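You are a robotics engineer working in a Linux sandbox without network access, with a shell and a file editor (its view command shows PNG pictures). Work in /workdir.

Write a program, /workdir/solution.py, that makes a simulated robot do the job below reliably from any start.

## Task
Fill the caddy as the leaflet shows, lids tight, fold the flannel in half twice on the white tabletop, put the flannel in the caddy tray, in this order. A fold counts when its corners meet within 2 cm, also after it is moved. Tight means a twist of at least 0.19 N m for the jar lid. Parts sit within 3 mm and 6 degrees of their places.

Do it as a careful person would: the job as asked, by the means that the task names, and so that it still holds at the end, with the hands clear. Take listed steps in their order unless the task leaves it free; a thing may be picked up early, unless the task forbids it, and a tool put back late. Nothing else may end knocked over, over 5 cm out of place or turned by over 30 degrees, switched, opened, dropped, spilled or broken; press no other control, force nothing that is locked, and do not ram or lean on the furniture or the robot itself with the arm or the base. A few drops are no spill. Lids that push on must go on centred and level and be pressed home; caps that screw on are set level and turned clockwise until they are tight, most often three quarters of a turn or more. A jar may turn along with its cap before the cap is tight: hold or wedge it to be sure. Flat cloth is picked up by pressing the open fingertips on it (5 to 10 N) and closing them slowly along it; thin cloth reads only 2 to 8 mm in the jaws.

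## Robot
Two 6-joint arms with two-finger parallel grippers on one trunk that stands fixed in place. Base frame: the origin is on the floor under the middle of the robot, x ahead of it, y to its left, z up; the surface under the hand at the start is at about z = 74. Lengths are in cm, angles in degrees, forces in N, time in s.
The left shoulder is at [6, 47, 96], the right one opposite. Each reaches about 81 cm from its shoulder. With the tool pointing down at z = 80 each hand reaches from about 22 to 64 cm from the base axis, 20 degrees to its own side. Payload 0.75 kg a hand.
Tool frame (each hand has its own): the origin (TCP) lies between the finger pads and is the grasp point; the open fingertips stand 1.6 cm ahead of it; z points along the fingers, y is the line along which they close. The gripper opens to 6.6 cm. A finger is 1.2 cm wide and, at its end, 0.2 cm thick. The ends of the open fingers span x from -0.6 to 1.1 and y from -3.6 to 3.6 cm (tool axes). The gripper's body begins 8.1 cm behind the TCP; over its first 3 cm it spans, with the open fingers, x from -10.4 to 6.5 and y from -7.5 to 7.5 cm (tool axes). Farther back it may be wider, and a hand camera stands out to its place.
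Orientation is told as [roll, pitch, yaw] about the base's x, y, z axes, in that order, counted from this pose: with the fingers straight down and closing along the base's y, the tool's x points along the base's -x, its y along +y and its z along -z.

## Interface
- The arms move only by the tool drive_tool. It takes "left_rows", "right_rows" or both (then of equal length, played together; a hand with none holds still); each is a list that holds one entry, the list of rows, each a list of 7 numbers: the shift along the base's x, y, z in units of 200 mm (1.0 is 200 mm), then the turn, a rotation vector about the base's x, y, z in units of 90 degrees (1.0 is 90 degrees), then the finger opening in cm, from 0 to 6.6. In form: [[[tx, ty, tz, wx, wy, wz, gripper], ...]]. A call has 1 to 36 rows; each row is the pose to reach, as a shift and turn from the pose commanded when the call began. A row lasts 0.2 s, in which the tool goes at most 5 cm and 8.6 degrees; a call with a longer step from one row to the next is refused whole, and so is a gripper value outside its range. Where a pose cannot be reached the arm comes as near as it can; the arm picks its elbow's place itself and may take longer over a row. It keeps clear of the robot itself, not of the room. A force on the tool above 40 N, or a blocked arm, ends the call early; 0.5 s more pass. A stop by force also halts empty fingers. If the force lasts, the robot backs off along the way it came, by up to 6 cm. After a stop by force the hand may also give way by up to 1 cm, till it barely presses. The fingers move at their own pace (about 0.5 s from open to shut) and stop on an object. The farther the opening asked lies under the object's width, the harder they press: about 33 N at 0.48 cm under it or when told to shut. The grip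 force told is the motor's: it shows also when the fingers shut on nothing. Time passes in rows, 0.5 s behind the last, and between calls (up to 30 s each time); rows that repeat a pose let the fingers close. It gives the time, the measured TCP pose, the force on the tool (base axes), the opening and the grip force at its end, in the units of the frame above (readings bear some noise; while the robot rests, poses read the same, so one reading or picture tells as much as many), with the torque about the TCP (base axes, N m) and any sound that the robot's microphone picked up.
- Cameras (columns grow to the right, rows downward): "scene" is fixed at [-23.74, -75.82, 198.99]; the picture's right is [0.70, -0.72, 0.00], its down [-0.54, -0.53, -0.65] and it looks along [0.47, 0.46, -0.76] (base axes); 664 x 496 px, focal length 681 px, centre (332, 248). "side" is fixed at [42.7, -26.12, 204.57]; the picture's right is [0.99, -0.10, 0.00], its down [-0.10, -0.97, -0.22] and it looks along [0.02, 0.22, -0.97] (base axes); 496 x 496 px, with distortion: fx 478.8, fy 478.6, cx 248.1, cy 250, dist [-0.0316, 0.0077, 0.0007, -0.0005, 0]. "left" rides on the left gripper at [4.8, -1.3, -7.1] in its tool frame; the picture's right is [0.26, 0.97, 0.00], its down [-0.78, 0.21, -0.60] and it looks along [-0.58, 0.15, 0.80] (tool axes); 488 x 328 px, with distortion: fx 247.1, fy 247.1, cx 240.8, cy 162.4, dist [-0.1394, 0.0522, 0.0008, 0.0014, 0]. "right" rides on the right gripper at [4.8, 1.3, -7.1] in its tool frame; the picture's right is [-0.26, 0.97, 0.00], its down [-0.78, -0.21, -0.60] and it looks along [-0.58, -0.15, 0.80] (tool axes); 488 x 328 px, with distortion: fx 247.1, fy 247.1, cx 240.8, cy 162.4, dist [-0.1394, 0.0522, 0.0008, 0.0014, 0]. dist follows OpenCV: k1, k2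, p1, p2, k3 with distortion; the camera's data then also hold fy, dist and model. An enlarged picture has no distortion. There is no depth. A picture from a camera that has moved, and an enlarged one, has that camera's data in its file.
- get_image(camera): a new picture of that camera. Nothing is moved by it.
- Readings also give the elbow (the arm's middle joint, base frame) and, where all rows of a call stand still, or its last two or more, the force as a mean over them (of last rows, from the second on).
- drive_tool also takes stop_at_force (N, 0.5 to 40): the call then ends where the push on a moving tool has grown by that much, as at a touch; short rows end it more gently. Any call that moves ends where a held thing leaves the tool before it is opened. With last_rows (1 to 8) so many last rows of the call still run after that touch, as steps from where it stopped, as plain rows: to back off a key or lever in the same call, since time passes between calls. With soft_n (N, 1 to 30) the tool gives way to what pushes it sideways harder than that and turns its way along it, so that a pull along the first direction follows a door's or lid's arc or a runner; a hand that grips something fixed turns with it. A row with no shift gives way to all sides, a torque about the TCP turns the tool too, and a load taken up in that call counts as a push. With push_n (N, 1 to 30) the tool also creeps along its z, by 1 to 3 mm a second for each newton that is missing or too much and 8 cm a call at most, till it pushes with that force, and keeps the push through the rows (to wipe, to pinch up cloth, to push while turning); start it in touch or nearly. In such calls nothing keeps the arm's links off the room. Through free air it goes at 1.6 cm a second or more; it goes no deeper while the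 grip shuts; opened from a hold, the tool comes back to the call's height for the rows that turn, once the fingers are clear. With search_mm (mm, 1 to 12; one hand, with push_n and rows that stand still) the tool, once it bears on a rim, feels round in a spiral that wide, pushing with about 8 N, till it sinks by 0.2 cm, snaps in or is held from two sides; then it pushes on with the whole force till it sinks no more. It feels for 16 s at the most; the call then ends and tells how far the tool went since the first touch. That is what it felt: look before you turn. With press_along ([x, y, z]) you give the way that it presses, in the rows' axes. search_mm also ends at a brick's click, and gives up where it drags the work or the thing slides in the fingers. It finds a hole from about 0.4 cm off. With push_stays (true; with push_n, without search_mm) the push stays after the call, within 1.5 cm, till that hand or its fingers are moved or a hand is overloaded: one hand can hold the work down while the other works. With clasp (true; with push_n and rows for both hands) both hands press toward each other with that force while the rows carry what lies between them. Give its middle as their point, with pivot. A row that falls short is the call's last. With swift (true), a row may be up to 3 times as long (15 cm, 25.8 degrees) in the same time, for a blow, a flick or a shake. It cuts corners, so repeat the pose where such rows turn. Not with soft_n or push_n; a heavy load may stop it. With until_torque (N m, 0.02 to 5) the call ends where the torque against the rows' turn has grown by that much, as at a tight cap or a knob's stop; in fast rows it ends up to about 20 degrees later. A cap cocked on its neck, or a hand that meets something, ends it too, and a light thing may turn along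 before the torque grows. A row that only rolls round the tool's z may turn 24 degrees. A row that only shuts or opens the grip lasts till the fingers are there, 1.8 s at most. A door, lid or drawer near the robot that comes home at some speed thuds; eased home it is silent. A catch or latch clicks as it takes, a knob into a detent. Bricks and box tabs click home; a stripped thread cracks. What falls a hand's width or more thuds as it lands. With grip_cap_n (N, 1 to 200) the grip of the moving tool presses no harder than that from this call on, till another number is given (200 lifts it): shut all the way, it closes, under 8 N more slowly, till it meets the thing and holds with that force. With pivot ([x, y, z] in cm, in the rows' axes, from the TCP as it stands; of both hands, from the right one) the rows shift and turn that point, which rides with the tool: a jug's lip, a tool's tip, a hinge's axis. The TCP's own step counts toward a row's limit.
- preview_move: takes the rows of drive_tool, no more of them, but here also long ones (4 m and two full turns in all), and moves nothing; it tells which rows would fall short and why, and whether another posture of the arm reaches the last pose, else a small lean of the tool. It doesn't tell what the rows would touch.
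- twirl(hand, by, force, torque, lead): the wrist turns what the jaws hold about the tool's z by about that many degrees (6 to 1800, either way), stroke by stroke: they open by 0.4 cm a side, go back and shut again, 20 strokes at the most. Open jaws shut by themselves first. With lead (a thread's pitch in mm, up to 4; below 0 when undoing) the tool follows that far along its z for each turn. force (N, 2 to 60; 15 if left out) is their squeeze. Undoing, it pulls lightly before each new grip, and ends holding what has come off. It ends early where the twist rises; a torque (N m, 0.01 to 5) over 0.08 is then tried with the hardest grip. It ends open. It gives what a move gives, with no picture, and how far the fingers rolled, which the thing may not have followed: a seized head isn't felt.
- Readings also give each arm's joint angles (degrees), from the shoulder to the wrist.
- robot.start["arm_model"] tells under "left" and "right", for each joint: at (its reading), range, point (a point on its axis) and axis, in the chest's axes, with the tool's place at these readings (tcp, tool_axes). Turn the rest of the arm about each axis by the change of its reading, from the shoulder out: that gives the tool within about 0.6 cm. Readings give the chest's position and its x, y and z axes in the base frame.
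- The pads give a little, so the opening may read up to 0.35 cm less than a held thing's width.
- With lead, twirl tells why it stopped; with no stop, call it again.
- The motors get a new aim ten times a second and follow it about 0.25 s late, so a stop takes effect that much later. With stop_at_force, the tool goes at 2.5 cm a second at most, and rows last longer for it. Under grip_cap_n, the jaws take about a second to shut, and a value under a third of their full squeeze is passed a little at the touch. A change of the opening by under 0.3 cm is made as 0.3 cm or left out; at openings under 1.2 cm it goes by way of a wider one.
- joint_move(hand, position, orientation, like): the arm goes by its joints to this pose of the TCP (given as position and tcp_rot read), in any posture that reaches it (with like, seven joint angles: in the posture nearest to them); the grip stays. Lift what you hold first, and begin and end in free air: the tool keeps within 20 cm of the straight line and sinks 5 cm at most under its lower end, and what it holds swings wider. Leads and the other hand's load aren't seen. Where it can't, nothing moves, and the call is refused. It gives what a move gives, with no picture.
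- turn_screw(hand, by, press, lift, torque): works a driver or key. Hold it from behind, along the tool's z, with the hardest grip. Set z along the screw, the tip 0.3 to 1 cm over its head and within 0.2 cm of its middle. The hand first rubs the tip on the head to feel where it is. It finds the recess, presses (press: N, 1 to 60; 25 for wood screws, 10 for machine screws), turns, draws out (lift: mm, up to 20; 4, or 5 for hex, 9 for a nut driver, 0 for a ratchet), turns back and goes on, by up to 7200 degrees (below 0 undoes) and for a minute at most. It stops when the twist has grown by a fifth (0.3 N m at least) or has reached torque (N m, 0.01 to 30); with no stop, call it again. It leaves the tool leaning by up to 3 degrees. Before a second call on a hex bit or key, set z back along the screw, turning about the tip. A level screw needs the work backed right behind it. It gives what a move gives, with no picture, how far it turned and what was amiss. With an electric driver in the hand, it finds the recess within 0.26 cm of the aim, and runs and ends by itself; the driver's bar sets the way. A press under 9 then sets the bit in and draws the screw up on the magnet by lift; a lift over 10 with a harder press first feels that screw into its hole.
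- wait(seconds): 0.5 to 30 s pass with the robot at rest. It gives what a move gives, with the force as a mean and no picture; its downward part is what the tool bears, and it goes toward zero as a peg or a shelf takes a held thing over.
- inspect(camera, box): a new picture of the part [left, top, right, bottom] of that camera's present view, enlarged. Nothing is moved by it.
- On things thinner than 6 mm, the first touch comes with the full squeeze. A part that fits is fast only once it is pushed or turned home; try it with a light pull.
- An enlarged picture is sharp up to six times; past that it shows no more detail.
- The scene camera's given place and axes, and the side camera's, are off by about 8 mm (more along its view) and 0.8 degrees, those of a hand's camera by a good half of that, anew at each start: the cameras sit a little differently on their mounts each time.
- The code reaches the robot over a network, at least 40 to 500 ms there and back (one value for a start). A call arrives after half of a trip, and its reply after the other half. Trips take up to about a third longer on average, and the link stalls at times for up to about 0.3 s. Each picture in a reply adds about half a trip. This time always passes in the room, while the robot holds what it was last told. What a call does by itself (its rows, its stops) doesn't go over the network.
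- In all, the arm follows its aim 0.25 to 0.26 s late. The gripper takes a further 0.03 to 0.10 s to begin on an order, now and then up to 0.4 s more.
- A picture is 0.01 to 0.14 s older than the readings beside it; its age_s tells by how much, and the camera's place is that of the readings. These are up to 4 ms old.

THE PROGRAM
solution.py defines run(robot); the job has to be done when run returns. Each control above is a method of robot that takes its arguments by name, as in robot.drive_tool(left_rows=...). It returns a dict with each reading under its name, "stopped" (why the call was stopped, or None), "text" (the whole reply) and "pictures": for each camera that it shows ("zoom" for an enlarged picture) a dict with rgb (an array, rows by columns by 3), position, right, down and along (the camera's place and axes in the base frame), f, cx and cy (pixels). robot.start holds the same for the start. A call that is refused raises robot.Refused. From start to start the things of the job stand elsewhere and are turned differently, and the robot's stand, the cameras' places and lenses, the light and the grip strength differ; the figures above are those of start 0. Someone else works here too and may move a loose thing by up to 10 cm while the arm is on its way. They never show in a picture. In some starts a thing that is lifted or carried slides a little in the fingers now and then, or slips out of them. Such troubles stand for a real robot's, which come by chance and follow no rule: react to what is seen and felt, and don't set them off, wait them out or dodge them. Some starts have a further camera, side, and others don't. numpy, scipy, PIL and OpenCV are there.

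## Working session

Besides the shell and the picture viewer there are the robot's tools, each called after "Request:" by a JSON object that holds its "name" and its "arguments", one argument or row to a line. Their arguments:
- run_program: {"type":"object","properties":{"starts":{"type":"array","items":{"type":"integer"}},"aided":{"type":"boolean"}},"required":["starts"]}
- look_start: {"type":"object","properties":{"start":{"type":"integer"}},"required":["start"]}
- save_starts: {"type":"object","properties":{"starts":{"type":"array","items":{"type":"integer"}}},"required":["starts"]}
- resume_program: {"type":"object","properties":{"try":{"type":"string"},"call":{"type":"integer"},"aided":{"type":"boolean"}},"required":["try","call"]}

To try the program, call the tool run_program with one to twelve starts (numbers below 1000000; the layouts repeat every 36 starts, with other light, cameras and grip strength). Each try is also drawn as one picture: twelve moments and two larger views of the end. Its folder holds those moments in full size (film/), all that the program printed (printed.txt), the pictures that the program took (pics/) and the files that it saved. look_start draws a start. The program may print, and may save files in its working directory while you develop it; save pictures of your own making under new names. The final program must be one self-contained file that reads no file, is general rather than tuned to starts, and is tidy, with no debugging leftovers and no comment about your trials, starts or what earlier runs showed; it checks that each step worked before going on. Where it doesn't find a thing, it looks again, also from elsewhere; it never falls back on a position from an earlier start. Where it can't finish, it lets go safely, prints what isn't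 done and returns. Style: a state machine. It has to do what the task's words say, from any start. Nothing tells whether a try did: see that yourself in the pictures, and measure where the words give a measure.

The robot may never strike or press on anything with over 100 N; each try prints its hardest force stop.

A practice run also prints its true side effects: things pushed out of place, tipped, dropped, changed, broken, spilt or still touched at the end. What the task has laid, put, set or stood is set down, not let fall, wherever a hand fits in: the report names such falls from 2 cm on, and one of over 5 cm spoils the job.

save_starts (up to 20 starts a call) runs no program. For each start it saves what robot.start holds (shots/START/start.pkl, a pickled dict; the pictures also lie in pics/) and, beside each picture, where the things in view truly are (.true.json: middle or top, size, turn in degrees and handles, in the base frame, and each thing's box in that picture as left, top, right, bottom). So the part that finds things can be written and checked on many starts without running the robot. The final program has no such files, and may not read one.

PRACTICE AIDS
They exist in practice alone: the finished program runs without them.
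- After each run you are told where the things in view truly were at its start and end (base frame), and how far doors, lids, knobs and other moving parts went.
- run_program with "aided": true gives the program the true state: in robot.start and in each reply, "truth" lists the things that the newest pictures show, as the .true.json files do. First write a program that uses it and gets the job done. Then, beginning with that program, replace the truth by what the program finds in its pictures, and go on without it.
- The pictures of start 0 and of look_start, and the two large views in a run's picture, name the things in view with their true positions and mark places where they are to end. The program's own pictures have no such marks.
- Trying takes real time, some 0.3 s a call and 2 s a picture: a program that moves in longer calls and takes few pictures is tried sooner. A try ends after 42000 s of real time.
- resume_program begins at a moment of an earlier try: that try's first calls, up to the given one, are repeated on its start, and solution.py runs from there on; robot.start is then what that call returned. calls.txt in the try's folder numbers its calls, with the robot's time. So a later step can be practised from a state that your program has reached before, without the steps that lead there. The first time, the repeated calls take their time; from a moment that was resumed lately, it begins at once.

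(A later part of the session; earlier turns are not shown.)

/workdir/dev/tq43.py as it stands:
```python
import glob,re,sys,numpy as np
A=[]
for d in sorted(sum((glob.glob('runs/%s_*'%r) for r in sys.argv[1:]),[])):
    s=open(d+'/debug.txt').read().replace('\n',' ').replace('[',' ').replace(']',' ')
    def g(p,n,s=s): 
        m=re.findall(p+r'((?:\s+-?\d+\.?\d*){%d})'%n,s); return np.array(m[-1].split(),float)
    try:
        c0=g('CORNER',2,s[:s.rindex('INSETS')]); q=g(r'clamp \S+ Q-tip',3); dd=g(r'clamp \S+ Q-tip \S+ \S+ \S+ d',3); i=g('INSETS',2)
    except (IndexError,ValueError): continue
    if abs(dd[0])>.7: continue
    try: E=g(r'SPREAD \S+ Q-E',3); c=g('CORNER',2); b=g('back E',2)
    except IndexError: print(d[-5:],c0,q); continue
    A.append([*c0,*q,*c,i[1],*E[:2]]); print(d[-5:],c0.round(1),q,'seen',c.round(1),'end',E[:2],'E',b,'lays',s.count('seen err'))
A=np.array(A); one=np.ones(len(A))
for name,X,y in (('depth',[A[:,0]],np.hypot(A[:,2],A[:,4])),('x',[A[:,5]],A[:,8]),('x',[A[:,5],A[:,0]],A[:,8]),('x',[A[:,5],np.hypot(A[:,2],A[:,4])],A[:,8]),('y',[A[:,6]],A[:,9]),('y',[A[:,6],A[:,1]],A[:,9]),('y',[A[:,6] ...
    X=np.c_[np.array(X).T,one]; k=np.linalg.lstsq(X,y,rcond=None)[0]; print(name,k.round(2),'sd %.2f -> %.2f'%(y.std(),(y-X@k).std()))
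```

Request:
{"name": "run_program", "arguments": {
  "starts": [10053,10061,10076,10039,10035,3603,10101,10102,10082,10058],
  "aided": true
}}

```text
start 10053: the program ran to its end; ended at 1389 s after 687 calls; force stops 0; side effects: none; picture: runs/198_start10053/film.png
truly, at the start (base frame, cm): caddy middle [43.2, -30.4, 75.5], turned 68.0 degrees; soaking jar middle [34.2, 50.7, 76.8], turned 84.0 degrees; ring sieve middle [27.1, 32.4, 76.3], turned 25.0 degrees; silver wash bottle middle [51.3, 29.2, 78.5], turned 100.0 degrees; eye loupe middle [50.8, 36.3, 76.2], turned -110.0 degrees; ring brush middle [46.6, 45.5, 78.5], turned -60.0 degrees; jar lid middle [34.0, 21.7, 74.7], turned -101.0 degrees; bottle cap middle [27.4, 21.3, 75.0], turned 179.0 degrees; flannel middle [48.2, 4.5, 74.2], its own corners [[31.9, 17.2, 74.1], [34.9, -11.2, 74.3], [64.5, -8.3, 74.1], [61.6, 20.2, 74.1]], 96% lying open; white tabletop top [56.2, 7.5, 74.0], turned -90.0 degrees; caddy tray top [38.9, -28.7, 74.8], turned 68.0 degrees
truly, at the end (base frame, cm): caddy middle [43.2, -30.4, 75.5], turned 68.0 degrees; soaking jar middle [50.1, -39.9, 77.6], turned 143.0 degrees; ring sieve middle [50.2, -39.8, 77.5], turned 139.0 degrees; silver wash bottle middle [54.6, -34.1, 79.3], turned 4.0 degrees; eye loupe middle [57.1, -27.9, 77.0], turned 60.0 degrees; ring brush middle [51.2, -29.2, 79.4], turned 144.0 degrees; jar lid middle [50.1, -39.9, 80.0], turned -153.0 degrees; bottle cap middle [54.6, -34.1, 83.4], turned 141.0 degrees; flannel middle [39.4, -29.5, 75.2], its own corners [[30.1, -32.8, 74.9], [30.0, -32.6, 75.6], [30.4, -32.7, 75.2], [29.9, -32.9, 75.1]], 26% lying open; white tabletop top [56.2, 7.5, 74.0], turned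 -90.0 degrees; caddy tray top [38.9, -28.7, 74.8], turned 68.0 degrees
hand_over: the jar is not where it was
seat: the jar has shifted in the fingers
the lid is as tight as the fingers get it, yet its twist reads only 0.15 N m
done

start 10061: the program ran to its end; ended at 1209 s after 609 calls; force stops 0; side effects: none; picture: runs/198_start10061/film.png
truly, at the start (base frame, cm): caddy middle [46.0, -31.0, 75.5], turned -77.0 degrees; soaking jar middle [61.1, 40.4, 76.8], turned 134.0 degrees; ring sieve middle [56.3, 22.7, 76.3], turned 109.0 degrees; silver wash bottle middle [36.4, 49.0, 78.5], turned 91.0 degrees; eye loupe middle [43.2, 35.5, 76.2], turned -102.0 degrees; ring brush middle [37.1, 38.1, 78.5], turned -125.0 degrees; jar lid middle [30.2, 21.7, 74.7], turned 19.0 degrees; bottle cap middle [31.8, 35.5, 75.0], turned -167.0 degrees; flannel middle [50.7, 4.0, 74.2], its own corners [[34.2, 16.3, 74.1], [37.8, -12.0, 74.3], [67.4, -8.4, 74.4], [63.7, 20.0, 74.1]], 97% lying open; white tabletop top [56.2, 7.5, 74.0], turned -90.0 degrees; caddy tray top [50.5, -30.0, 74.8], turned -77.0 degrees
truly, at the end (base frame, cm): caddy middle [46.0, -31.0, 75.5], turned -77.0 degrees; soaking jar middle [34.7, -27.1, 77.6], turned 172.0 degrees; ring sieve middle [34.8, -26.9, 77.5], turned 83.0 degrees; silver wash bottle middle [34.4, -34.6, 79.3], turned 8.0 degrees; eye loupe middle [36.0, -40.9, 77.0], turned -160.0 degrees; ring brush middle [40.1, -36.5, 79.3], turned -96.0 degrees; jar lid middle [34.7, -27.1, 80.0], turned -119.0 degrees; bottle cap middle [34.4, -34.6, 83.4], turned 13.0 degrees; flannel middle [51.0, -29.4, 75.2], its own corners [[45.5, -36.9, 74.9], [44.9, -37.7, 75.5], [45.0, -37.7, 75.2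], [45.5, -37.2, 75.1]], 26% lying open; white tabletop top [56.2, 7.5, 74.0], turned -90.0 degrees; caddy tray top [50.5, -30.0, 74.8], turned -77.0 degrees
done

start 10076: the program ran to its end; ended at 1181 s after 600 calls; force stops 0; side effects: none; picture: runs/198_start10076/film.png
truly, at the start (base frame, cm): caddy middle [39.3, -28.4, 75.5], turned 10.0 degrees; soaking jar middle [35.3, 26.2, 76.8], turned -98.0 degrees; ring sieve middle [28.3, 18.8, 76.3], turned 75.0 degrees; silver wash bottle middle [52.5, 24.1, 78.5], turned 62.0 degrees; eye loupe middle [36.1, 35.3, 76.2], turned 44.0 degrees; ring brush middle [30.4, 41.1, 78.5], turned -120.0 degrees; jar lid middle [31.2, 53.3, 74.7], turned -32.0 degrees; bottle cap middle [29.7, 7.9, 75.0], turned 46.0 degrees; flannel middle [48.2, 4.5, 74.2], its own corners [[31.9, 17.2, 74.1], [34.9, -11.2, 74.3], [64.5, -8.3, 74.1], [61.6, 20.2, 74.1]], 96% lying open; white tabletop top [56.2, 7.5, 74.0], turned -90.0 degrees; caddy tray top [38.5, -23.9, 74.8], turned 10.0 degrees
truly, at the end (base frame, cm): caddy middle [39.3, -28.4, 75.5], turned 10.0 degrees; soaking jar middle [34.6, -39.4, 77.6], turned 139.0 degrees; ring sieve middle [34.7, -39.3, 77.5], turned -44.0 degrees; silver wash bottle middle [42.2, -40.1, 79.3], turned 10.0 degrees; eye loupe middle [48.6, -39.0, 77.0], turned 76.0 degrees; ring brush middle [44.4, -34.6, 79.3], turned 50.0 degrees; jar lid middle [34.6, -39.4, 80.0], turned 25.0 degrees; bottle cap middle [42.2, -40.1, 83.4], turned -9.0 degrees; flannel middle [39.0, -23.6, 75.2], its own corners [[46.8, -29.9, 74.9], [46.8, -29.3, 75.6], [46.9, -29.0, 75.3], [47.2, -29.4, 75.0]], 26% lying open; white tabletop top [56.2, 7.5, 74.0], turned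 -90.0 degrees; caddy tray top [38.5, -23.9, 74.8], turned 10.0 degrees
seat: the lid is not where it was
done

start 10039: the program ran to its end; ended at 1055 s after 623 calls; force stops 0; side effects: none; picture: runs/198_start10039/film.png
truly, at the start (base frame, cm): caddy middle [42.1, -25.6, 75.5], turned 78.0 degrees; soaking jar middle [55.6, 42.2, 76.8], turned 145.0 degrees; ring sieve middle [30.5, -1.1, 76.3], turned -7.0 degrees; silver wash bottle middle [32.0, 33.3, 78.5], turned -149.0 degrees; eye loupe middle [47.0, 26.8, 76.2], turned -152.0 degrees; ring brush middle [34.2, 41.5, 78.5], turned -96.0 degrees; jar lid middle [28.5, 40.4, 74.7], turned 180.0 degrees; bottle cap middle [27.2, 24.6, 75.0], turned 117.0 degrees; flannel middle [48.2, 4.5, 74.2], its own corners [[31.9, 17.2, 74.1], [34.9, -11.2, 74.3], [64.5, -8.3, 74.1], [61.6, 20.2, 74.1]], 96% lying open; white tabletop top [56.2, 7.5, 74.0], turned -90.0 degrees; caddy tray top [37.6, -24.7, 74.8], turned 78.0 degrees
truly, at the end (base frame, cm): caddy middle [42.1, -25.6, 75.5], turned 79.0 degrees; soaking jar middle [50.6, -33.9, 77.6], turned -51.0 degrees; ring sieve middle [50.7, -33.8, 77.5], turned -53.0 degrees; silver wash bottle middle [54.1, -27.2, 79.3], turned 154.0 degrees; eye loupe middle [55.4, -20.8, 77.0], turned 25.0 degrees; ring brush middle [49.9, -23.1, 79.3], turned 127.0 degrees; jar lid middle [50.6, -33.9, 80.0], turned -80.0 degrees; bottle cap middle [54.1, -27.2, 83.4], turned 94.0 degrees; flannel middle [38.3, -24.8, 75.2], its own corners [[29.5, -29.4, 74.9], [29.5, -29.3, 75.6], [29.9, -29.7, 75.2], [29.7, -30.2, 75.0]], 26% lying open; white tabletop top [56.2, 7.5, 74.0], turned -90.0 degrees; caddy tray top [37.6, -24.7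, 74.8], turned 79.0 degrees
hand_over: the lid is not where it was
done

start 10035: the program ran to its end; ended at 1187 s after 624 calls; force stops 0; side effects: none; picture: runs/198_start10035/film.png
truly, at the start (base frame, cm): caddy middle [35.3, -31.3, 75.5], turned 180.0 degrees; soaking jar middle [25.1, 24.8, 76.8], turned 134.0 degrees; ring sieve middle [31.8, 47.3, 76.3], turned 127.0 degrees; silver wash bottle middle [51.9, 37.3, 78.5], turned -59.0 degrees; eye loupe middle [23.0, -2.0, 76.2], turned -56.0 degrees; ring brush middle [36.7, 35.0, 78.5], turned -58.0 degrees; jar lid middle [30.5, 39.2, 74.7], turned -79.0 degrees; bottle cap middle [42.8, 29.8, 75.0], turned -42.0 degrees; flannel middle [43.2, 4.5, 74.2], its own corners [[26.9, 17.2, 74.1], [29.9, -11.2, 74.3], [59.5, -8.3, 74.1], [56.6, 20.2, 74.1]], 96% lying open; white tabletop top [51.2, 7.5, 74.0], turned -90.0 degrees; caddy tray top [35.3, -35.9, 74.8], turned 180.0 degrees
truly, at the end (base frame, cm): caddy middle [35.3, -31.3, 75.5], turned 180.0 degrees; soaking jar middle [41.7, -21.3, 77.6], turned -46.0 degrees; ring sieve middle [41.7, -21.4, 77.5], turned -99.0 degrees; silver wash bottle middle [34.6, -19.2, 79.3], turned -113.0 degrees; eye loupe middle [27.9, -19.3, 77.0], turned -29.0 degrees; ring brush middle [31.3, -24.2, 79.3], turned -125.0 degrees; jar lid middle [41.7, -21.3, 80.0], turned 14.0 degrees; bottle cap middle [34.6, -19.2, 83.4], turned 51.0 degrees; flannel middle [35.4, -35.7, 75.2], its own corners [[41.7, -43.1, 74.9], [41.9, -43.2, 75.6], [42.0, -42.8, 75.2], [42.2, -43.2, 75.1]], 26% lying open; white tabletop top [51.2, 7.5, 74.0], turned -90.0 degrees; caddy tray top [35.3, -35.9, 74.8], turned 180.0 degrees
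hand_over: the cap is not where it was
done

start 3603: the program ran to its end; ended at 1016 s after 629 calls; force stops 0; side effects: none; picture: runs/198_start3603/film.png
truly, at the start (base frame, cm): caddy middle [41.8, -29.3, 75.5], turned -23.0 degrees; soaking jar middle [48.2, 29.2, 76.8], turned -158.0 degrees; ring sieve middle [60.0, 41.0, 76.3], turned 7.0 degrees; silver wash bottle middle [27.0, 12.1, 78.5], turned 128.0 degrees; eye loupe middle [34.7, 34.4, 76.2], turned -81.0 degrees; ring brush middle [29.8, 41.8, 78.5], turned -53.0 degrees; jar lid middle [46.7, 53.1, 74.7], turned 41.0 degrees; bottle cap middle [40.8, 40.8, 75.0], turned 143.0 degrees; flannel middle [50.0, 5.5, 74.2], its own corners [[34.7, 19.3, 74.1], [35.7, -9.2, 74.3], [65.3, -8.5, 74.1], [64.4, 20.2, 74.1]], 97% lying open; white tabletop top [56.2, 7.5, 74.0], turned -90.0 degrees; caddy tray top [43.5, -25.0, 74.8], turned -23.0 degrees
truly, at the end (base frame, cm): caddy middle [41.7, -29.3, 75.5], turned -23.0 degrees; soaking jar middle [31.9, -36.0, 77.6], turned 81.0 degrees; ring sieve middle [31.9, -36.1, 77.5], turned -62.0 degrees; silver wash bottle middle [37.8, -40.7, 79.3], turned 52.0 degrees; eye loupe middle [43.9, -43.2, 77.0], turned -79.0 degrees; ring brush middle [42.8, -37.3, 79.3], turned 86.0 degrees; jar lid middle [31.9, -36.0, 80.0], turned 107.0 degrees; bottle cap middle [37.8, -40.7, 83.4], turned 65.0 degrees; flannel middle [43.7, -24.6, 75.2], its own corners [[46.4, -33.7, 74.9], [46.9, -34.1, 75.6], [47.4, -34.1, 75.2], [46.5, -33.9, 75.1]], 26% lying open; white tabletop top [56.2, 7.5, 74.0], turned -90.0 degrees; caddy tray top [43.5, -25.1, 74.8], turned -23.0 degrees
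done

start 10101: the program ran to its end; ended at 1087 s after 591 calls; force stops 0; side effects: none; picture: runs/198_start10101/film.png
truly, at the start (base frame, cm): caddy middle [39.7, -29.6, 75.5], turned 15.0 degrees; soaking jar middle [31.7, 21.8, 76.8], turned 30.0 degrees; ring sieve middle [27.0, 7.2, 76.3], turned -28.0 degrees; silver wash bottle middle [39.2, 30.1, 78.5], turned 151.0 degrees; eye loupe middle [56.8, 28.0, 76.2], turned 35.0 degrees; ring brush middle [43.5, 36.0, 78.5], turned -54.0 degrees; jar lid middle [35.2, 38.6, 74.7], turned 11.0 degrees; bottle cap middle [48.3, 28.7, 75.0], turned 127.0 degrees; flannel middle [48.2, 4.5, 74.2], its own corners [[31.9, 17.2, 74.1], [34.9, -11.2, 74.3], [64.5, -8.3, 74.1], [61.6, 20.2, 74.1]], 96% lying open; white tabletop top [56.2, 7.5, 74.0], turned -90.0 degrees; caddy tray top [38.6, -25.2, 74.8], turned 15.0 degrees
truly, at the end (base frame, cm): caddy middle [39.7, -29.6, 75.5], turned 15.0 degrees; soaking jar middle [36.0, -41.0, 77.6], turned 144.0 degrees; ring sieve middle [36.0, -41.0, 77.5], turned 97.0 degrees; silver wash bottle middle [43.5, -41.0, 79.3], turned 23.0 degrees; eye loupe middle [50.0, -39.4, 77.0], turned -158.0 degrees; ring brush middle [45.4, -35.5, 79.3], turned 116.0 degrees; jar lid middle [36.0, -41.0, 80.0], turned -90.0 degrees; bottle cap middle [43.5, -41.0, 83.4], turned 24.0 degrees; flannel middle [38.4, -25.5, 75.2], its own corners [[46.4, -31.1, 74.9], [46.7, -30.6, 75.6], [46.8, -30.2, 75.3], [46.9, -31.0, 75.0]], 26% lying open; white tabletop top [56.2, 7.5, 74.0], turned -90.0 degrees; caddy tray top [38.6, -25.2, 74.8], turned 15.0 degrees
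done

start 10102: the program ran to its end; ended at 1117 s after 621 calls; force stops 0; side effects: none; picture: runs/198_start10102/film.png
truly, at the start (base frame, cm): caddy middle [39.9, -27.0, 75.5], turned 110.0 degrees; soaking jar middle [36.4, 55.4, 76.8], turned 158.0 degrees; ring sieve middle [34.0, 30.5, 76.3], turned -14.0 degrees; silver wash bottle middle [23.8, 21.4, 78.5], turned -2.0 degrees; eye loupe middle [53.1, 37.9, 76.2], turned -2.0 degrees; ring brush middle [38.7, 38.2, 78.5], turned -99.0 degrees; jar lid middle [34.2, 44.4, 74.7], turned -96.0 degrees; bottle cap middle [33.0, 37.0, 75.0], turned -108.0 degrees; flannel middle [45.4, 9.7, 74.2], its own corners [[28.8, 22.0, 74.1], [32.6, -6.3, 74.3], [62.0, -2.7, 74.1], [58.3, 25.8, 74.1]], 97% lying open; white tabletop top [51.2, 12.5, 74.0], turned -90.0 degrees; caddy tray top [35.6, -28.5, 74.8], turned 110.0 degrees
truly, at the end (base frame, cm): caddy middle [39.9, -27.0, 75.5], turned 110.0 degrees; soaking jar middle [51.4, -29.7, 77.6], turned -9.0 degrees; ring sieve middle [51.5, -29.8, 77.5], turned 119.0 degrees; silver wash bottle middle [50.9, -22.2, 79.3], turned -51.0 degrees; eye loupe middle [48.7, -15.9, 77.0], turned -147.0 degrees; ring brush middle [45.2, -20.9, 79.3], turned 163.0 degrees; jar lid middle [51.4, -29.7, 80.0], turned -145.0 degrees; bottle cap middle [50.9, -22.2, 83.4], turned 121.0 degrees; flannel middle [36.2, -28.3, 75.2], its own corners [[31.1, -36.6, 74.9], [31.3, -37.1, 75.6], [32.0, -37.1, 75.2], [31.5, -37.0, 74.9]], 26% lying open; white tabletop top [51.2, 12.5, 74.0], turned -90.0 degrees; caddy tray top [35.5, -28.5, 74.8], turned 110.0 degrees
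done

start 10082: the program ran to its end; ended at 1255 s after 723 calls; force stops 0; side effects: none; picture: runs/198_start10082/film.png
truly, at the start (base frame, cm): caddy middle [49.0, -27.3, 75.5], turned -7.0 degrees; soaking jar middle [29.2, 21.6, 76.8], turned -34.0 degrees; ring sieve middle [51.7, 45.2, 76.3], turned 97.0 degrees; silver wash bottle middle [38.8, 37.7, 78.5], turned 160.0 degrees; eye loupe middle [31.7, 42.3, 76.2], turned -136.0 degrees; ring brush middle [40.4, 31.8, 78.5], turned -93.0 degrees; jar lid middle [54.3, 36.7, 74.7], turned -100.0 degrees; bottle cap middle [44.9, 23.0, 75.0], turned 52.0 degrees; flannel middle [45.9, 6.4, 74.2], its own corners [[29.5, 19.3, 74.4], [32.6, -9.2, 74.2], [62.1, -6.4, 74.1], [59.3, 22.1, 74.1]], 97% lying open; white tabletop top [56.2, 7.5, 74.0], turned -90.0 degrees; caddy tray top [49.6, -22.8, 74.8], turned -7.0 degrees
truly, at the end (base frame, cm): caddy middle [49.0, -27.3, 75.5], turned -7.0 degrees; soaking jar middle [41.3, -36.4, 77.6], turned 134.0 degrees; ring sieve middle [41.4, -36.3, 77.5], turned 159.0 degrees; silver wash bottle middle [48.3, -39.4, 79.3], turned 68.0 degrees; eye loupe middle [54.8, -40.2, 77.0], turned -131.0 degrees; ring brush middle [52.0, -34.8, 79.3], turned 69.0 degrees; jar lid middle [41.3, -36.4, 80.0], turned -149.0 degrees; bottle cap middle [48.3, -39.4, 83.4], turned -169.0 degrees; flannel middle [49.4, -23.3, 75.2], its own corners [[43.6, -15.4, 75.0], [44.1, -15.1, 75.7], [43.2, -15.6, 75.2], [43.5, -15.1, 75.2]], 26% lying open; white tabletop top [56.2, 7.5, 74.0], turned -90.0 degrees; caddy tray top [49.6, -22.8, 74.8], turned -7.0 degrees
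done

start 10058: the program ran to its end; ended at 1304 s after 725 calls; force stops 0; side effects: none; picture: runs/198_start10058/film.png
truly, at the start (base frame, cm): caddy middle [39.5, -23.8, 75.5], turned 174.0 degrees; soaking jar middle [23.0, 31.6, 76.8], turned 161.0 degrees; ring sieve middle [39.6, 33.9, 76.3], turned -44.0 degrees; silver wash bottle middle [34.7, 41.0, 78.5], turned -141.0 degrees; eye loupe middle [46.8, 48.8, 76.2], turned -111.0 degrees; ring brush middle [41.1, 44.5, 78.5], turned -77.0 degrees; jar lid middle [26.5, 46.4, 74.7], turned 137.0 degrees; bottle cap middle [22.4, 11.1, 75.0], turned -45.0 degrees; flannel middle [41.9, 11.6, 74.2], its own corners [[25.8, 24.5, 74.1], [28.5, -3.8, 74.3], [58.0, -1.4, 74.1], [55.5, 27.1, 74.1]], 97% lying open; white tabletop top [51.2, 12.5, 74.0], turned -90.0 degrees; caddy tray top [39.0, -28.4, 74.8], turned 174.0 degrees
truly, at the end (base frame, cm): caddy middle [39.5, -23.8, 75.5], turned 174.0 degrees; soaking jar middle [46.8, -14.6, 77.6], turned 17.0 degrees; ring sieve middle [46.7, -14.6, 77.5], turned 150.0 degrees; silver wash bottle middle [39.9, -11.8, 79.3], turned 158.0 degrees; eye loupe middle [33.3, -11.1, 77.0], turned 179.0 degrees; ring brush middle [36.2, -16.4, 79.3], turned -178.0 degrees; jar lid middle [46.8, -14.6, 80.0], turned -29.0 degrees; bottle cap middle [39.9, -11.8, 83.4], turned 25.0 degrees; flannel middle [39.1, -28.2, 75.2], its own corners [[44.5, -36.3, 74.9], [45.4, -35.4, 75.8], [46.1, -35.2, 75.3], [45.0, -36.3, 75.0]], 27% lying open; white tabletop top [51.2, 12.5, 74.0], turned -90.0 degrees; caddy tray top [39.0, -28.4, 74.8], turned 174.0 degrees
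seat: the jar has swung in the fingers
done
```

```bash
cd /workdir && cat > dev/tq53.py <<'E'
"""lid strokes: true advance of the thread and twists read"""
import glob,re,sys,numpy as np
for d in sorted(sum((glob.glob('runs/%s*'%r) for r in sys.argv[1:]),[])):
    R=[]; out=''; marks=[]
    for l in open(d+'/debug.txt'):
        if l.startswith('bear') and ' 24.0 tau' in l:
            v=[float(x) for x in re.findall(r'-?\d+\.?\d*',l)]
            if len(v)==11: R.append(v)
            else: out+=' STOP'
        if l.startswith('WEDGE'): marks.append((len(R),l.split()))
    if not marks: continue
    A=np.array(R); rel=np.degrees(np.unwrap(np.radians(A[:,9]))); starts=[k for k in range(len(A)) if A[k,0]==38.0]
    for e,w in marks:
        s=max(k for k in starts if k<e)
        if e==marks[0][0]: out+=' plain %.2f at %.0f'%(float(w[2]),rel[s-1]-rel[0])
        out+=' | n%d best %.2f +%.0f F %.0f side %.0f off %.2f'%(e-s,float(w[3]),rel[e-1]-rel[s-1],np.linalg.norm(A[s:e,3:6],axis=1).max(),np.linalg.norm(A[max(s,e-4):e,3:5].mean(0)),np.linalg.norm(A[e-1,6:8]))
    print(d[-5:],out)
E
python3 dev/tq53.py 198; grep -E "^bear|WEDGE" runs/198_start10053/debug.txt | grep -v " 0.0 tau" | tail -45 | cut -c1-100; python3 dev/tq43.py 198 2>&1 | tail -30
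```

```text
10035  plain 0.21 at 506 | n9 best 0.29 +2 F 27 side 9 off 0.63 | n7 best 0.44 +3 F 27 side 6 off 0.83
10039  plain 0.25 at 508 | n4 best 0.23 +0 F 24 side 3 off 0.94 | n6 best 0.35 +2 F 26 side 5 off 1.23
10053  plain 0.26 at 511 | n2 best 0.13 +0 F 24 side 8 off 0.92 | n3 best 0.15 +0 F 24 side 2 off 1.54 | n3 best 0.15 +0 F 25 side 4 off 1.64
10058  plain 0.21 at 513 | n5 best 0.30 +0 F 28 side 4 off 0.09 | n6 best 0.30 +0 F 26 side 5 off 0.63 | n6 best 0.30 +2 F 28 side 6 off 0.81
10061  plain 0.22 at 508 | n5 best 0.33 +1 F 27 side 4 off 0.18
10076  plain 0.21 at 508 | n9 best 0.36 +0 F 28 side 7 off 0.31
10082  plain 0.20 at 505 | n9 best 0.30 +4 F 29 side 10 off 0.64 | n9 best 0.35 +3 F 30 side 8 off 0.43
10101  plain 0.18 at 507 | n6 best 0.28 +2 F 30 side 5 off 0.05 | n9 best 0.35 +0 F 31 side 7 off 0.04
10102  plain 0.19 at 509 | n7 best 0.30 +1 F 27 side 5 off 0.59 | n5 best 0.30 +1 F 25 side 4 off 1.08 | n5 best 0.30 +0 F 26 side 4 off 0.91
t3603  plain 0.18 at 525 | n9 best 0.25 +4 F 30 side 7 off 0.22 | n9 best 0.27 +2 F 32 side 8 off 0.26 | n9 best 0.28 +1 F 31 side 10 off 0.41
bear 22.0 24.0 tau 0.12 [-7.7 -1.6 12.3] [0.03 0.09 0.49]  (145.0, 155.0)
bear 23.35 24.0 tau 0.08 [-1.   0.5 14.1] [0.04 0.13 0.47]  (167.0, 132.0)
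bear 23.8 24.0 tau 0.06 [-6.2  0.2 13.4] [0.04 0.17 0.46]  (189.0, 109.0)
bear 24.6 24.0 tau 0.14 [-1.  -0.2 13.6] [0.07 0.15 0.45]  (212.0, 85.0)
bear 25.3 24.0 tau 0.01 [-2.2  0.4 11.8] [0.08 0.12 0.43]  (234.0, 62.0)
bear 26.9 24.0 tau 0.02 [ 0.9 -0.2 16.8] [0.05 0.11 0.38]  (258.0, 38.0)
bear 38.0 24.0 tau 0.05 [-1.9 -0.9 20.5] [0.09 0.09 0.43]  (281.0, 15.0)
bear 42.25 24.0 tau 0.1 [-2.5 -0.1 22.5] [0.07 0.06 0.43]  (302.0, -7.0)
bear 45.5 24.0 tau 0.04 [-6.8 -1.1 24.1] [0.03 0.09 0.42]  (326.0, -31.0)
bear 47.95 24.0 tau 0.01 [-6.2 -1.4 25.2] [0.03 0.13 0.38]  (348.0, -54.0)
bear 49.85 24.0 tau 0.02 [-3.2  0.5 25.7] [-0.02  0.15  0.32]  (11.0, -77.0)
bear 51.5 24.0 tau 0.03 [-3.3 -0.1 29. ] [-0.06  0.23  0.25]  (33.0, -100.0)
bear 51.5 24.0 tau 0.11 [ 0.3  1.  27.9] [-0.03  0.32  0.23]  (56.0, -124.0)
bear 52.05 24.0 tau 0.06 [-0.2  0.4 29.7] [0.03 0.38 0.23]  (79.0, -147.0)
bear 51.7 24.0 tau 0.02 [-3.9  0.4 29. ] [0.06 0.4  0.24]  (100.0, -170.0)
bear 51.7 24.0 tau 0.07 [ 7.   1.3 28.7] [0.17 0.38 0.22]  (122.0, 168.0)
bear 51.85 24.0 tau 0.01 [ 0.2 -0.3 27.2] [0.2  0.26 0.23]  (144.0, 145.0)
bear 52.75 24.0 tau 0.04 [-0.2  0.8 27. ] [0.22 0.19 0.22]  (167.0, 122.0)
bear 53.3 24.0 tau 0.02 [ 0.9  0.4 28. ] [0.2  0.15 0.17]  (190.0, 98.0)
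bear 38.0 24.0 tau 0.03 [ 2.2 -0.2 21.9] [0.16 0.07 0.19]  (212.0, 75.0)
bear 41.55 24.0 tau 0.07 [-4.  -0.1 20.5] [0.13 0.04 0.17]  (236.0, 51.0)
bear 45.8 24.0 tau 0.09 [-6.4 -1.1 25. ] [0.08 0.03 0.15]  (258.0, 28.0)
bear 47.8 24.0 tau 0.13 [-2.8 -1.1 27.5] [0.03 0.09 0.11]  (281.0, 5.0)
bear 48.55 24.0 tau 0.2 [-5.9 -0.3 24.4] [0.06 0.51 0.09]  (286.0, -3.0)
bear 50.85 24.0 tau 0.18 [-1.4  0.8 25.3] [0.15 0.48 0.06]  (287.0, -19.0)
bear 52.7 24.0 tau 0.26 [ 4.8  0.8 24.3] [0.27 0.41 0.06]  (295.0, -42.0)
bear 53.3 24.0 tau 0.29 [ 1.1  1.  31.7] [-0.    0.49  0.04]  (294.0, -51.0)
bear 51.95 24.0 tau 0.36 [-1.6  0.2 32.5] [-0.04  0.71  0.05]  (296.0, -65.0)
bear 50.2 24.0 tau 0.25 [-1.3  2.2 28.9] [-0.02  0.91  0.09]  (296.0, -80.0)
bear 38.0 24.0 tau 0.15 [-7.8 -0.9 19.9] [-0.06  0.41  0.13]  (296.0, -92.0)
bear 42.55 24.0 tau 0.19 [-7.5 -1.8 22.9] [-0.14  0.91  0.13]  (296.0, -103.0)
WEDGE 9.0 0.26 0.13
bear 38.0 24.0 tau 0.18 [-6.1 -1.9 21.5] [-0.05  0.4   0.11]  (296.0, -114.0)
bear 41.75 24.0 tau 0.19 [ 2.9 -0.5 24.3] [-0.08  0.84  0.11]  (296.0, -125.0)
bear 44.1 24.0 tau 0.13 [-1.   0.1 23.9] [-0.13  1.53  0.11]  (296.0, -129.0)
WEDGE 10.0 0.26 0.15
bear 38.0 24.0 tau 0.15 [-8.4 -1.2 21. ] [0.   0.27 0.13]  (297.0, -143.0)
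bear 42.0 24.0 tau 0.16 [-3.9 -1.4 24.2] [-0.09  0.83  0.13]  (296.0, -151.0)
bear 44.4 24.0 tau 0.16 [-0.1 -1.2 23.5] [-0.13  1.63  0.11]  (296.0, -153.0)
WEDGE 11.0 0.26 0.15
10035 [2.5 2.4] [-2.5 -2.2  2.3] seen [4.1 2. ] end [0.  0.1] E [50.7 -5.2] lays 1
10039 [2.7 1.8] [-2.1 -2.   2.2] seen [4.3 1.5] end [-0.5 -0.7] E [51.7 -3.8] lays 1
10053 [3.  2.2] [-3.2 -2.2  2.8] seen [4.5 2.2] end [-0.5  0.1] E [50.5 -5.3] lays 2
10058 [2.5 2.2] [-1.8 -1.4  2.4] seen [3.7 1.6] end [0.3 0.5] E [46.   2.6] lays 2
10061 [2.6 2.3] [-1.4 -2.   2.2] seen [3.6 1.9] end [0.7 0.1] E [50.7 -5.2] lays 2
10076 [2.8 2.3] [-2.7 -1.6  2.6] seen [4.1 2.6] end [-0.3  0.2] E [49.5 -1. ] lays 1
10082 [2.8 2. ] [-2.9 -2.3  2.6] seen [4.5 1.5] end [-0.2 -0.1] E [49.  -0.2] lays 2
10101 [2.4 2.2] [-2.1 -1.1  2.4] seen [4.1 1.2] end [0.2 0.7] E [51.5 -2.7] lays 1
10102 [2.9 2.3] [-2.2 -1.6  2.7] seen [3.9 1.8] end [0.4 0.4] E [51.2 -1.4] lays 1
t3603 [2.9 2.4] [-2.  -2.7  2.6] seen [3.8 2.2] end [ 0.3 -0.5] E [49.8 -1.1] lays 1
depth [ 1.45 -0.57] sd 0.46 -> 0.36
x [-1.13  4.64] sd 0.39 -> 0.19
x [-1.1  -0.15  4.92] sd 0.39 -> 0.19
x [-1.11 -0.02  4.61] sd 0.39 -> 0.19
y [-0.18  0.41] sd 0.41 -> 0.40
y [-0.62  2.04 -3.3 ] sd 0.41 -> 0.30
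y [-0.48  1.84 -0.34 -2.16] sd 0.41 -> 0.30
```

```bash
cd /workdir && wc -l src/* && cat src/62_fitting.py
```

```text
    17 src/00_head.py
    92 src/10_geometry.py
    48 src/15_kinematics.py
   252 src/20_arm.py
   227 src/30_view.py
   114 src/35_caddy.py
   159 src/37_parts.py
   142 src/40_eyes.py
   150 src/50_bench.py
   133 src/55_scout.py
   297 src/60_handling.py
   183 src/62_fitting.py
   107 src/70_outline.py
   294 src/72_touch.py
   266 src/75_folding.py
   144 src/77_stowing.py
   203 src/90_job.py
  2828 total
class Fitter(Handler):
    """Seats the parts in the caddy, with the right hand."""

    TIGHT = 0.19
    ROLL = 24.0
    idle_twist = None
    NUDGES = 0.13 * np.array([(0, 0), (0, 0), (-1, 0), (1, 0), (0, 1), (0, -1), (-1, -1), (1, 1), (-1, 1), (1, -1)])

    def approach(self, arm, part, plan):
        """Carry the part over its seat, wherever the caddy now stands; returns the plan that suits."""
        confirmed = False
        for _ in range(4):
            seat = self.bench.seat(part)
            self.bring(arm, part, self.hand_for(at_height(seat, TABLE_Z + 13.0 + 2.0 * (part is CAP)), plan))
            view = self.look_past(arm, part)
            if self.scout.caddy_view(view, self.eyes.caddy) or self.scout.caddy_unmoved(view) or confirmed:
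                return plan
            self.scout.find_caddy(lambda: self.look_past(arm, part), 45)
            confirmed = length(self.bench.seat(part) - seat) < 1.0
            score, yaw = self.best_yaw(arm, part, self.bench.seat(part), plan.lean, self.around_seat(part))
            if score < 0:
                raise Trouble(f"the {part.name}'s seat cannot be reached with this grip")
            plan = plan._replace(place_yaw=yaw)
        raise Trouble("the caddy is not where it was")

    def refit_caddy(self, view, part):
        """The caddy's pose as a close picture shows it around the part's seat."""
        self.bench.hide_parts(view)
        about = frame(None, self.bench.seat(part))
        fit = fit_model([view], caddy_edges, lambda v: about @ nudge(v) @ inverse(about) @ self.eyes.caddy,
                        [0.2, 0.2, 0.12, 0.3, 0.3, 0.3], (8, 6, 4, 3, 2))
        dbg('low', fit.values, fit.spread, fit.support, fit.count)  #dbg
        show('caddy', view, None, fit.pose)  #dbg
        if fit.support < 0.5:
            raise Trouble("the caddy is not where it was")
        return fit.pose

    def dips(self, arm, part, at_rim):
        """Whether the part goes on down from that pose; it is tried lightly first, lest it swing in the fingers."""
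        self.rig.move(arm, shifted(at_rim, 0.9 * UP), pace=1.2)
        free = max(arm.force[2], 2.0)
        miss = self.rig.settle(arm, shifted(at_rim, 0.4 * UP), self.held[2, 3])
        if part in (BRUSH, LOUPE):
            above = self.rig.press(arm, shifted(at_rim, -0.45 * UP), 0.0, 0.3)
            dbg('touch', part.name, miss, above, arm.place - at_rim[:3, 3], arm.force, free)  #dbg
            if above > 0.12 and arm.force[2] > free + 5.0:
                return False
        above = self.rig.press(arm, shifted(at_rim, -0.8 * UP), 0.0, 0.35)
        dbg('enter', part.name, miss, above, arm.place - at_rim[:3, 3], arm.force)  #dbg
        return above < (0.62 if part is LID else 0.3) and length(arm.place[:2] - at_rim[:2, 3]) < 0.4

    def enter(self, arm, part, plan):
        """Lower the part past the rim of its seat; returns the hand's pose for the seated part."""
        rig, rim, swung = self.rig, HOSTS.get(part, (None, CADDY_TOP - HOLE_FLOOR))[1], 0.0
        for nudged in self.NUDGES:
            rig.move(arm, self.hand_for(self.bench.seat(part) + (rim + 2.2) * UP, plan), pace=2.0)
            seat = carry(self.refit_caddy(self.look_past(arm, part), part), SEATS[part])
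            goal = self.hand_for(seat + rot_z(plan.place_yaw)[:, :2] @ (self.aims[part] + nudged), plan)
            if self.dips(arm, part, shifted(goal, rim * UP)):
                return goal
            # A part that lands on one side of the rim leans toward the other, and takes the hand with it.
            # That is where a hole lies, whereas a neck lies the other way.
            drawn, angle = (arm.place - goal[:3, 3]) @ toward(plan.place_yaw), self.back_off(arm, part)
            drawn += math.radians(angle) * part.pivot
            self.aims[part][0] += (-0.13 if part in (LID, CAP) else 0.13) * np.sign(drawn) * (abs(drawn) > 0.25)
            swung += angle
            if abs(swung) > 4.0:
                raise Trouble(f"the {part.name} has swung in the fingers")
        raise Trouble(f"the {part.name} does not go into its seat")

    def insert(self, arm, part, plan):
        """Take the held part to its seat and leave it there, a lid or cap tight."""
        goal = self.enter(arm, part, self.approach(arm, part, plan))
        if part is LID:
            self.catch_thread(arm, goal)
        else:
            if part is SIEVE:
                # The fingers have room to open in the jar's mouth only while their tips are just inside it.
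                clear = self.bench.seat(part)[2] + part.hold + 0.6 - carry(goal, TIP)[2]
                above = self.rig.press(arm, shifted(goal, max(clear, 0.3) * UP), 0.0, 0.7)
            else:
                above = self.ground(arm, goal, 12.0 if part is CAP else 4.0, 0.7)
            dbg('down', above, 0, arm.place - goal[:3, 3], arm.force)  #dbg
            if above > (0.6 if part is SIEVE else 0.9) or length(arm.place[:2] - goal[:2, 3]) > 0.6:
                self.back_off(arm, part)
                raise Trouble(f"the {part.name} is stuck on its way down")
        top = carry(goal, self.held[:3, 3]) + part.top * UP
        self.bench.seated.append(part)
        self.on_top = frame(goal[:3, :3], top - goal[:3, :3] @ TIP)
        self.let_go(arm, part, 0.22 if part is SIEVE else 0.6)

    def bear(self, arm, pose, push, wanted, roll=0.0, sideways=0.0):
        """Bear down in line with the pose, rolling the wrist; returns the push that comes nearer the wanted force."""
        q = arm.joints_for(frame(pose[:3, :3], at_height(pose[:3, 3], arm.place[2])))
        command = np.append(arm.pressing(q + arm.slack(q)[0], push, sideways)[:5], arm.q[5])
        stop = self.rig.play({arm: [command + step * np.eye(6)[5] for step in np.radians(np.linspace(0, roll, 4)[1:])]})
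        dbg('bear', push, roll, 'tau', -arm.moment @ arm.pose[:3, 2], arm.force, arm.place - pose[:3, 3], (stop or '')[:40], spin(self.rig.robot))  #dbg
        if stop:
            raise Trouble(stop)
        return float(np.clip(push + 0.5 * (wanted - arm.force[2]), wanted, 1.7 * wanted + 4.0))

    def catch_thread(self, arm, seated):
        push = 22.0
        for _ in range(min(6, int((165 - math.degrees(arm.q[5])) / self.ROLL))):
            push = self.bear(arm, seated, push, 15.0, self.ROLL)

    def turn_lid(self, steps, wedge=0.0):
        """A clockwise stroke with the fingertips bearing on the lid, sideways by wedge; returns the twists felt.

        It ends early where the twist is far beyond tight or the fingertips wander off.
        """
        rig, arm, push, sideways, twists = self.rig, self.rig.right, 38.0, 0.5 * wedge, []
        aside = toward(arm.bearing(self.on_top[:3, 3]) + math.pi / 2)
        begin = arm.pose_at(np.append(arm.joints_for(self.on_top)[:5], math.radians(-160)))
        self.scout.travel(arm, shifted(begin, 1.5 * UP), begin[2, 3] + 1.5, grip=4.1)
        rig.settle(arm, shifted(begin, 1.0 * UP), TIP[2], 0.08, 3)
        rig.press(arm, begin, 10.0)
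        for step in range(steps):
            push = self.bear(arm, begin, push, 29.0, self.ROLL, sideways)
            sideways = np.clip(sideways + 0.8 * (wedge + arm.force @ aside), 0.0, 3.0 * wedge)
            twists.append(-arm.moment @ arm.pose[:3, 2])
            if step > 1 and np.mean(twists[-2:]) > 2.1 * self.TIGHT or length((arm.place - begin[:3, 3])[:2]) > 0.9:
                break
        rig.move(arm, shifted(arm.pose, 1.2 * UP), pace=1.0)
        return twists

    def tighten_lid(self):
        """Screw the lid down. The fingers' push holds the jar, and in the end wedges it against the side of its hole.

        The twist counts from what the wrist feels while the lid still runs freely.
        """
        for stroke in range(4):
            twists = self.turn_lid(13)
            if self.idle_twist is None:
                self.idle_twist = np.median(twists[:8])
            if stroke and np.mean(twists[-3:]) - self.idle_twist > self.TIGHT / 3:
                break
        else:
            raise Trouble("the lid does not get tight")
        best = 0.0
        for wedge in (9.0, 10.0, 11.0):
            best = max(best, np.convolve(self.turn_lid(9, wedge), (0.5, 0.5)).max() - self.idle_twist)
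            dbg('WEDGE', wedge, np.mean(twists[-3:]) - self.idle_twist, best)  #dbg
            if best > 1.6 * self.TIGHT:
                break
        if best < self.TIGHT:
            print(f"the lid is as tight as the fingers get it, yet its twist reads only {best:.2f} N m")

    def press_cap(self):
        """Press the cap home with the shut fingertips."""
        rig, arm = self.rig, self.rig.right
        self.scout.travel(arm, shifted(self.on_top, 1.5 * UP), self.on_top[2, 3] + 1.5, grip=0.0, pace=1.5)
        rig.settle(arm, shifted(self.on_top, 0.8 * UP), TIP[2], 0.1, 3)
        rig.press(arm, shifted(self.on_top, -0.2 * UP), 12.0)
        push = 28.0
        for _ in range(8):
            push = self.bear(arm, self.on_top, push, 35.0)
            if arm.force[2] > 31.0:
                return rig.move(arm, shifted(self.on_top, 3.0 * UP), pace=1.0)
        raise Trouble("the cap could not be pressed firmly")

    def shows_seated(self, view, part):
        seat = carry(self.refit_caddy(copy.deepcopy(view), part), SEATS[part])
        hidden = 3.4 if part is SIEVE else CADDY_TOP - SEATS[part][2]
        fit = max((fit_model([view], lambda *seen: part.edges(*seen, hidden),
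                             lambda v: frame(None, seat) @ nudge([*v, 0.0]), [0.3, 0.3, 0.4, 2.0, 2.0], reaches)
                   for reaches in ((10, 6, 4, 3, 2), (4, 3, 2))), key=merit)
        show('done', view, part, fit.pose)  #dbg
        off = fit.pose[:3, 3] - seat
        dbg('seated', part.name, off, fit.values[3:], fit.spread, fit.support, fit.count)  #dbg
        return (fit.support > 0.3 and length(off[:2]) < 0.4 and length(fit.values[3:]) < 5.0
                and off[2] < (0.25 if part in (LID, CAP) else 0.45))

    def is_seated(self, part):
        """Look whether the part sits where it belongs: from just above it and, in doubt, from other sides."""
        arm, high = self.rig.right, at_height(self.on_top[:3, 3], Scout.TRAVEL_Z)
        others = [frame(rot_z(angle) @ self.on_top[:3, :3], high) for angle in np.radians([-50, 50, 100, -100])]
        for pose in [shifted(self.on_top, 2.7 * UP)] + [pose for pose in others
                                                        if arm.reaches(pose, 20) and self.bench.room_gap(pose) > 0]:
            self.scout.travel(arm, pose, pose[2, 3], Arm.OPEN)
            if self.shows_seated(self.eyes.look(arm.side), part):
                return True
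        return False
```

```bash
cd /workdir && cat dev/exp99.py && cat dev/tq53.py && cat dev/mk2.sh dev/final.sh && ls runs | tail -30
```

```text
def main(raw):
    robot,job=resumed_job(raw,'188_start10084'); rig=job.rig; L,R=rig.arms; F=job.fitter; v=counter()
    f=open('/workdir/runs/188_start10084/log.pkl','rb')
    while True:
        k,name,a,e=_pk.load(f)
        if k==222: break
    q=R.q; R.read(e); F.on_top=frame(hand_rotation(0.),R.tip-1.0*UP+1.6*UP); R.q=q
    for w in [(6,9),(9,12),(8,8)][v%3]:
        t=F.turn_lid(8,w); dbg('W',w,np.array(t))
"""lid strokes: true advance of the thread and twists read"""
import glob,re,sys,numpy as np
for d in sorted(sum((glob.glob('runs/%s*'%r) for r in sys.argv[1:]),[])):
    R=[]; out=''; marks=[]
    for l in open(d+'/debug.txt'):
        if l.startswith('bear') and ' 24.0 tau' in l:
            v=[float(x) for x in re.findall(r'-?\d+\.?\d*',l)]
            if len(v)==11: R.append(v)
            else: out+=' STOP'
        if l.startswith('WEDGE'): marks.append((len(R),l.split()))
    if not marks: continue
    A=np.array(R); rel=np.degrees(np.unwrap(np.radians(A[:,9]))); starts=[k for k in range(len(A)) if A[k,0]==38.0]
    for e,w in marks:
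        s=max(k for k in starts if k<e)
        if e==marks[0][0]: out+=' plain %.2f at %.0f'%(float(w[2]),rel[s-1]-rel[0])
        out+=' | n%d best %.2f +%.0f F %.0f side %.0f off %.2f'%(e-s,float(w[3]),rel[e-1]-rel[s-1],np.linalg.norm(A[s:e,3:6],axis=1).max(),np.linalg.norm(A[max(s,e-4):e,3:5].mean(0)),np.linalg.norm(A[e-1,6:8]))
    print(d[-5:],out)
#!/bin/bash
cd /workdir; rm -f cache/count; cat src/*.py dev/harness.py dev/calib0.py dev/show.py "$@" > solution.py; python3 -m py_compile solution.py && echo ok
#!/bin/bash
cd /workdir; python3 - <<'Q'
import glob
parts=[''.join(l for l in open(f) if not l.rstrip().endswith('#dbg')).strip('\n') for f in sorted(glob.glob('src/*.py'))]
open('solution.py','w').write('\n\n\n'.join(parts)+'\n')
Q
python3 -m py_compile solution.py && wc -l solution.py; grep -nE "dbg|spy_|show\(|tell\(|open\(" solution.py
194_start10093
194_start10094
194_start10095
194_start10096
194_start10097
194_start10098
194_start10099
194_start10100
194_start10101
194_start10102
194_start10103
194_start10104
195_start10101
196_start10081
196_start10083
196_start10086
196_start10090
197_start10084
197_start10088
197_start10092
198_start10035
198_start10039
198_start10053
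198_start10058
198_start10061
198_start10076
198_start10082
198_start10101
198_start10102
198_start3603
```

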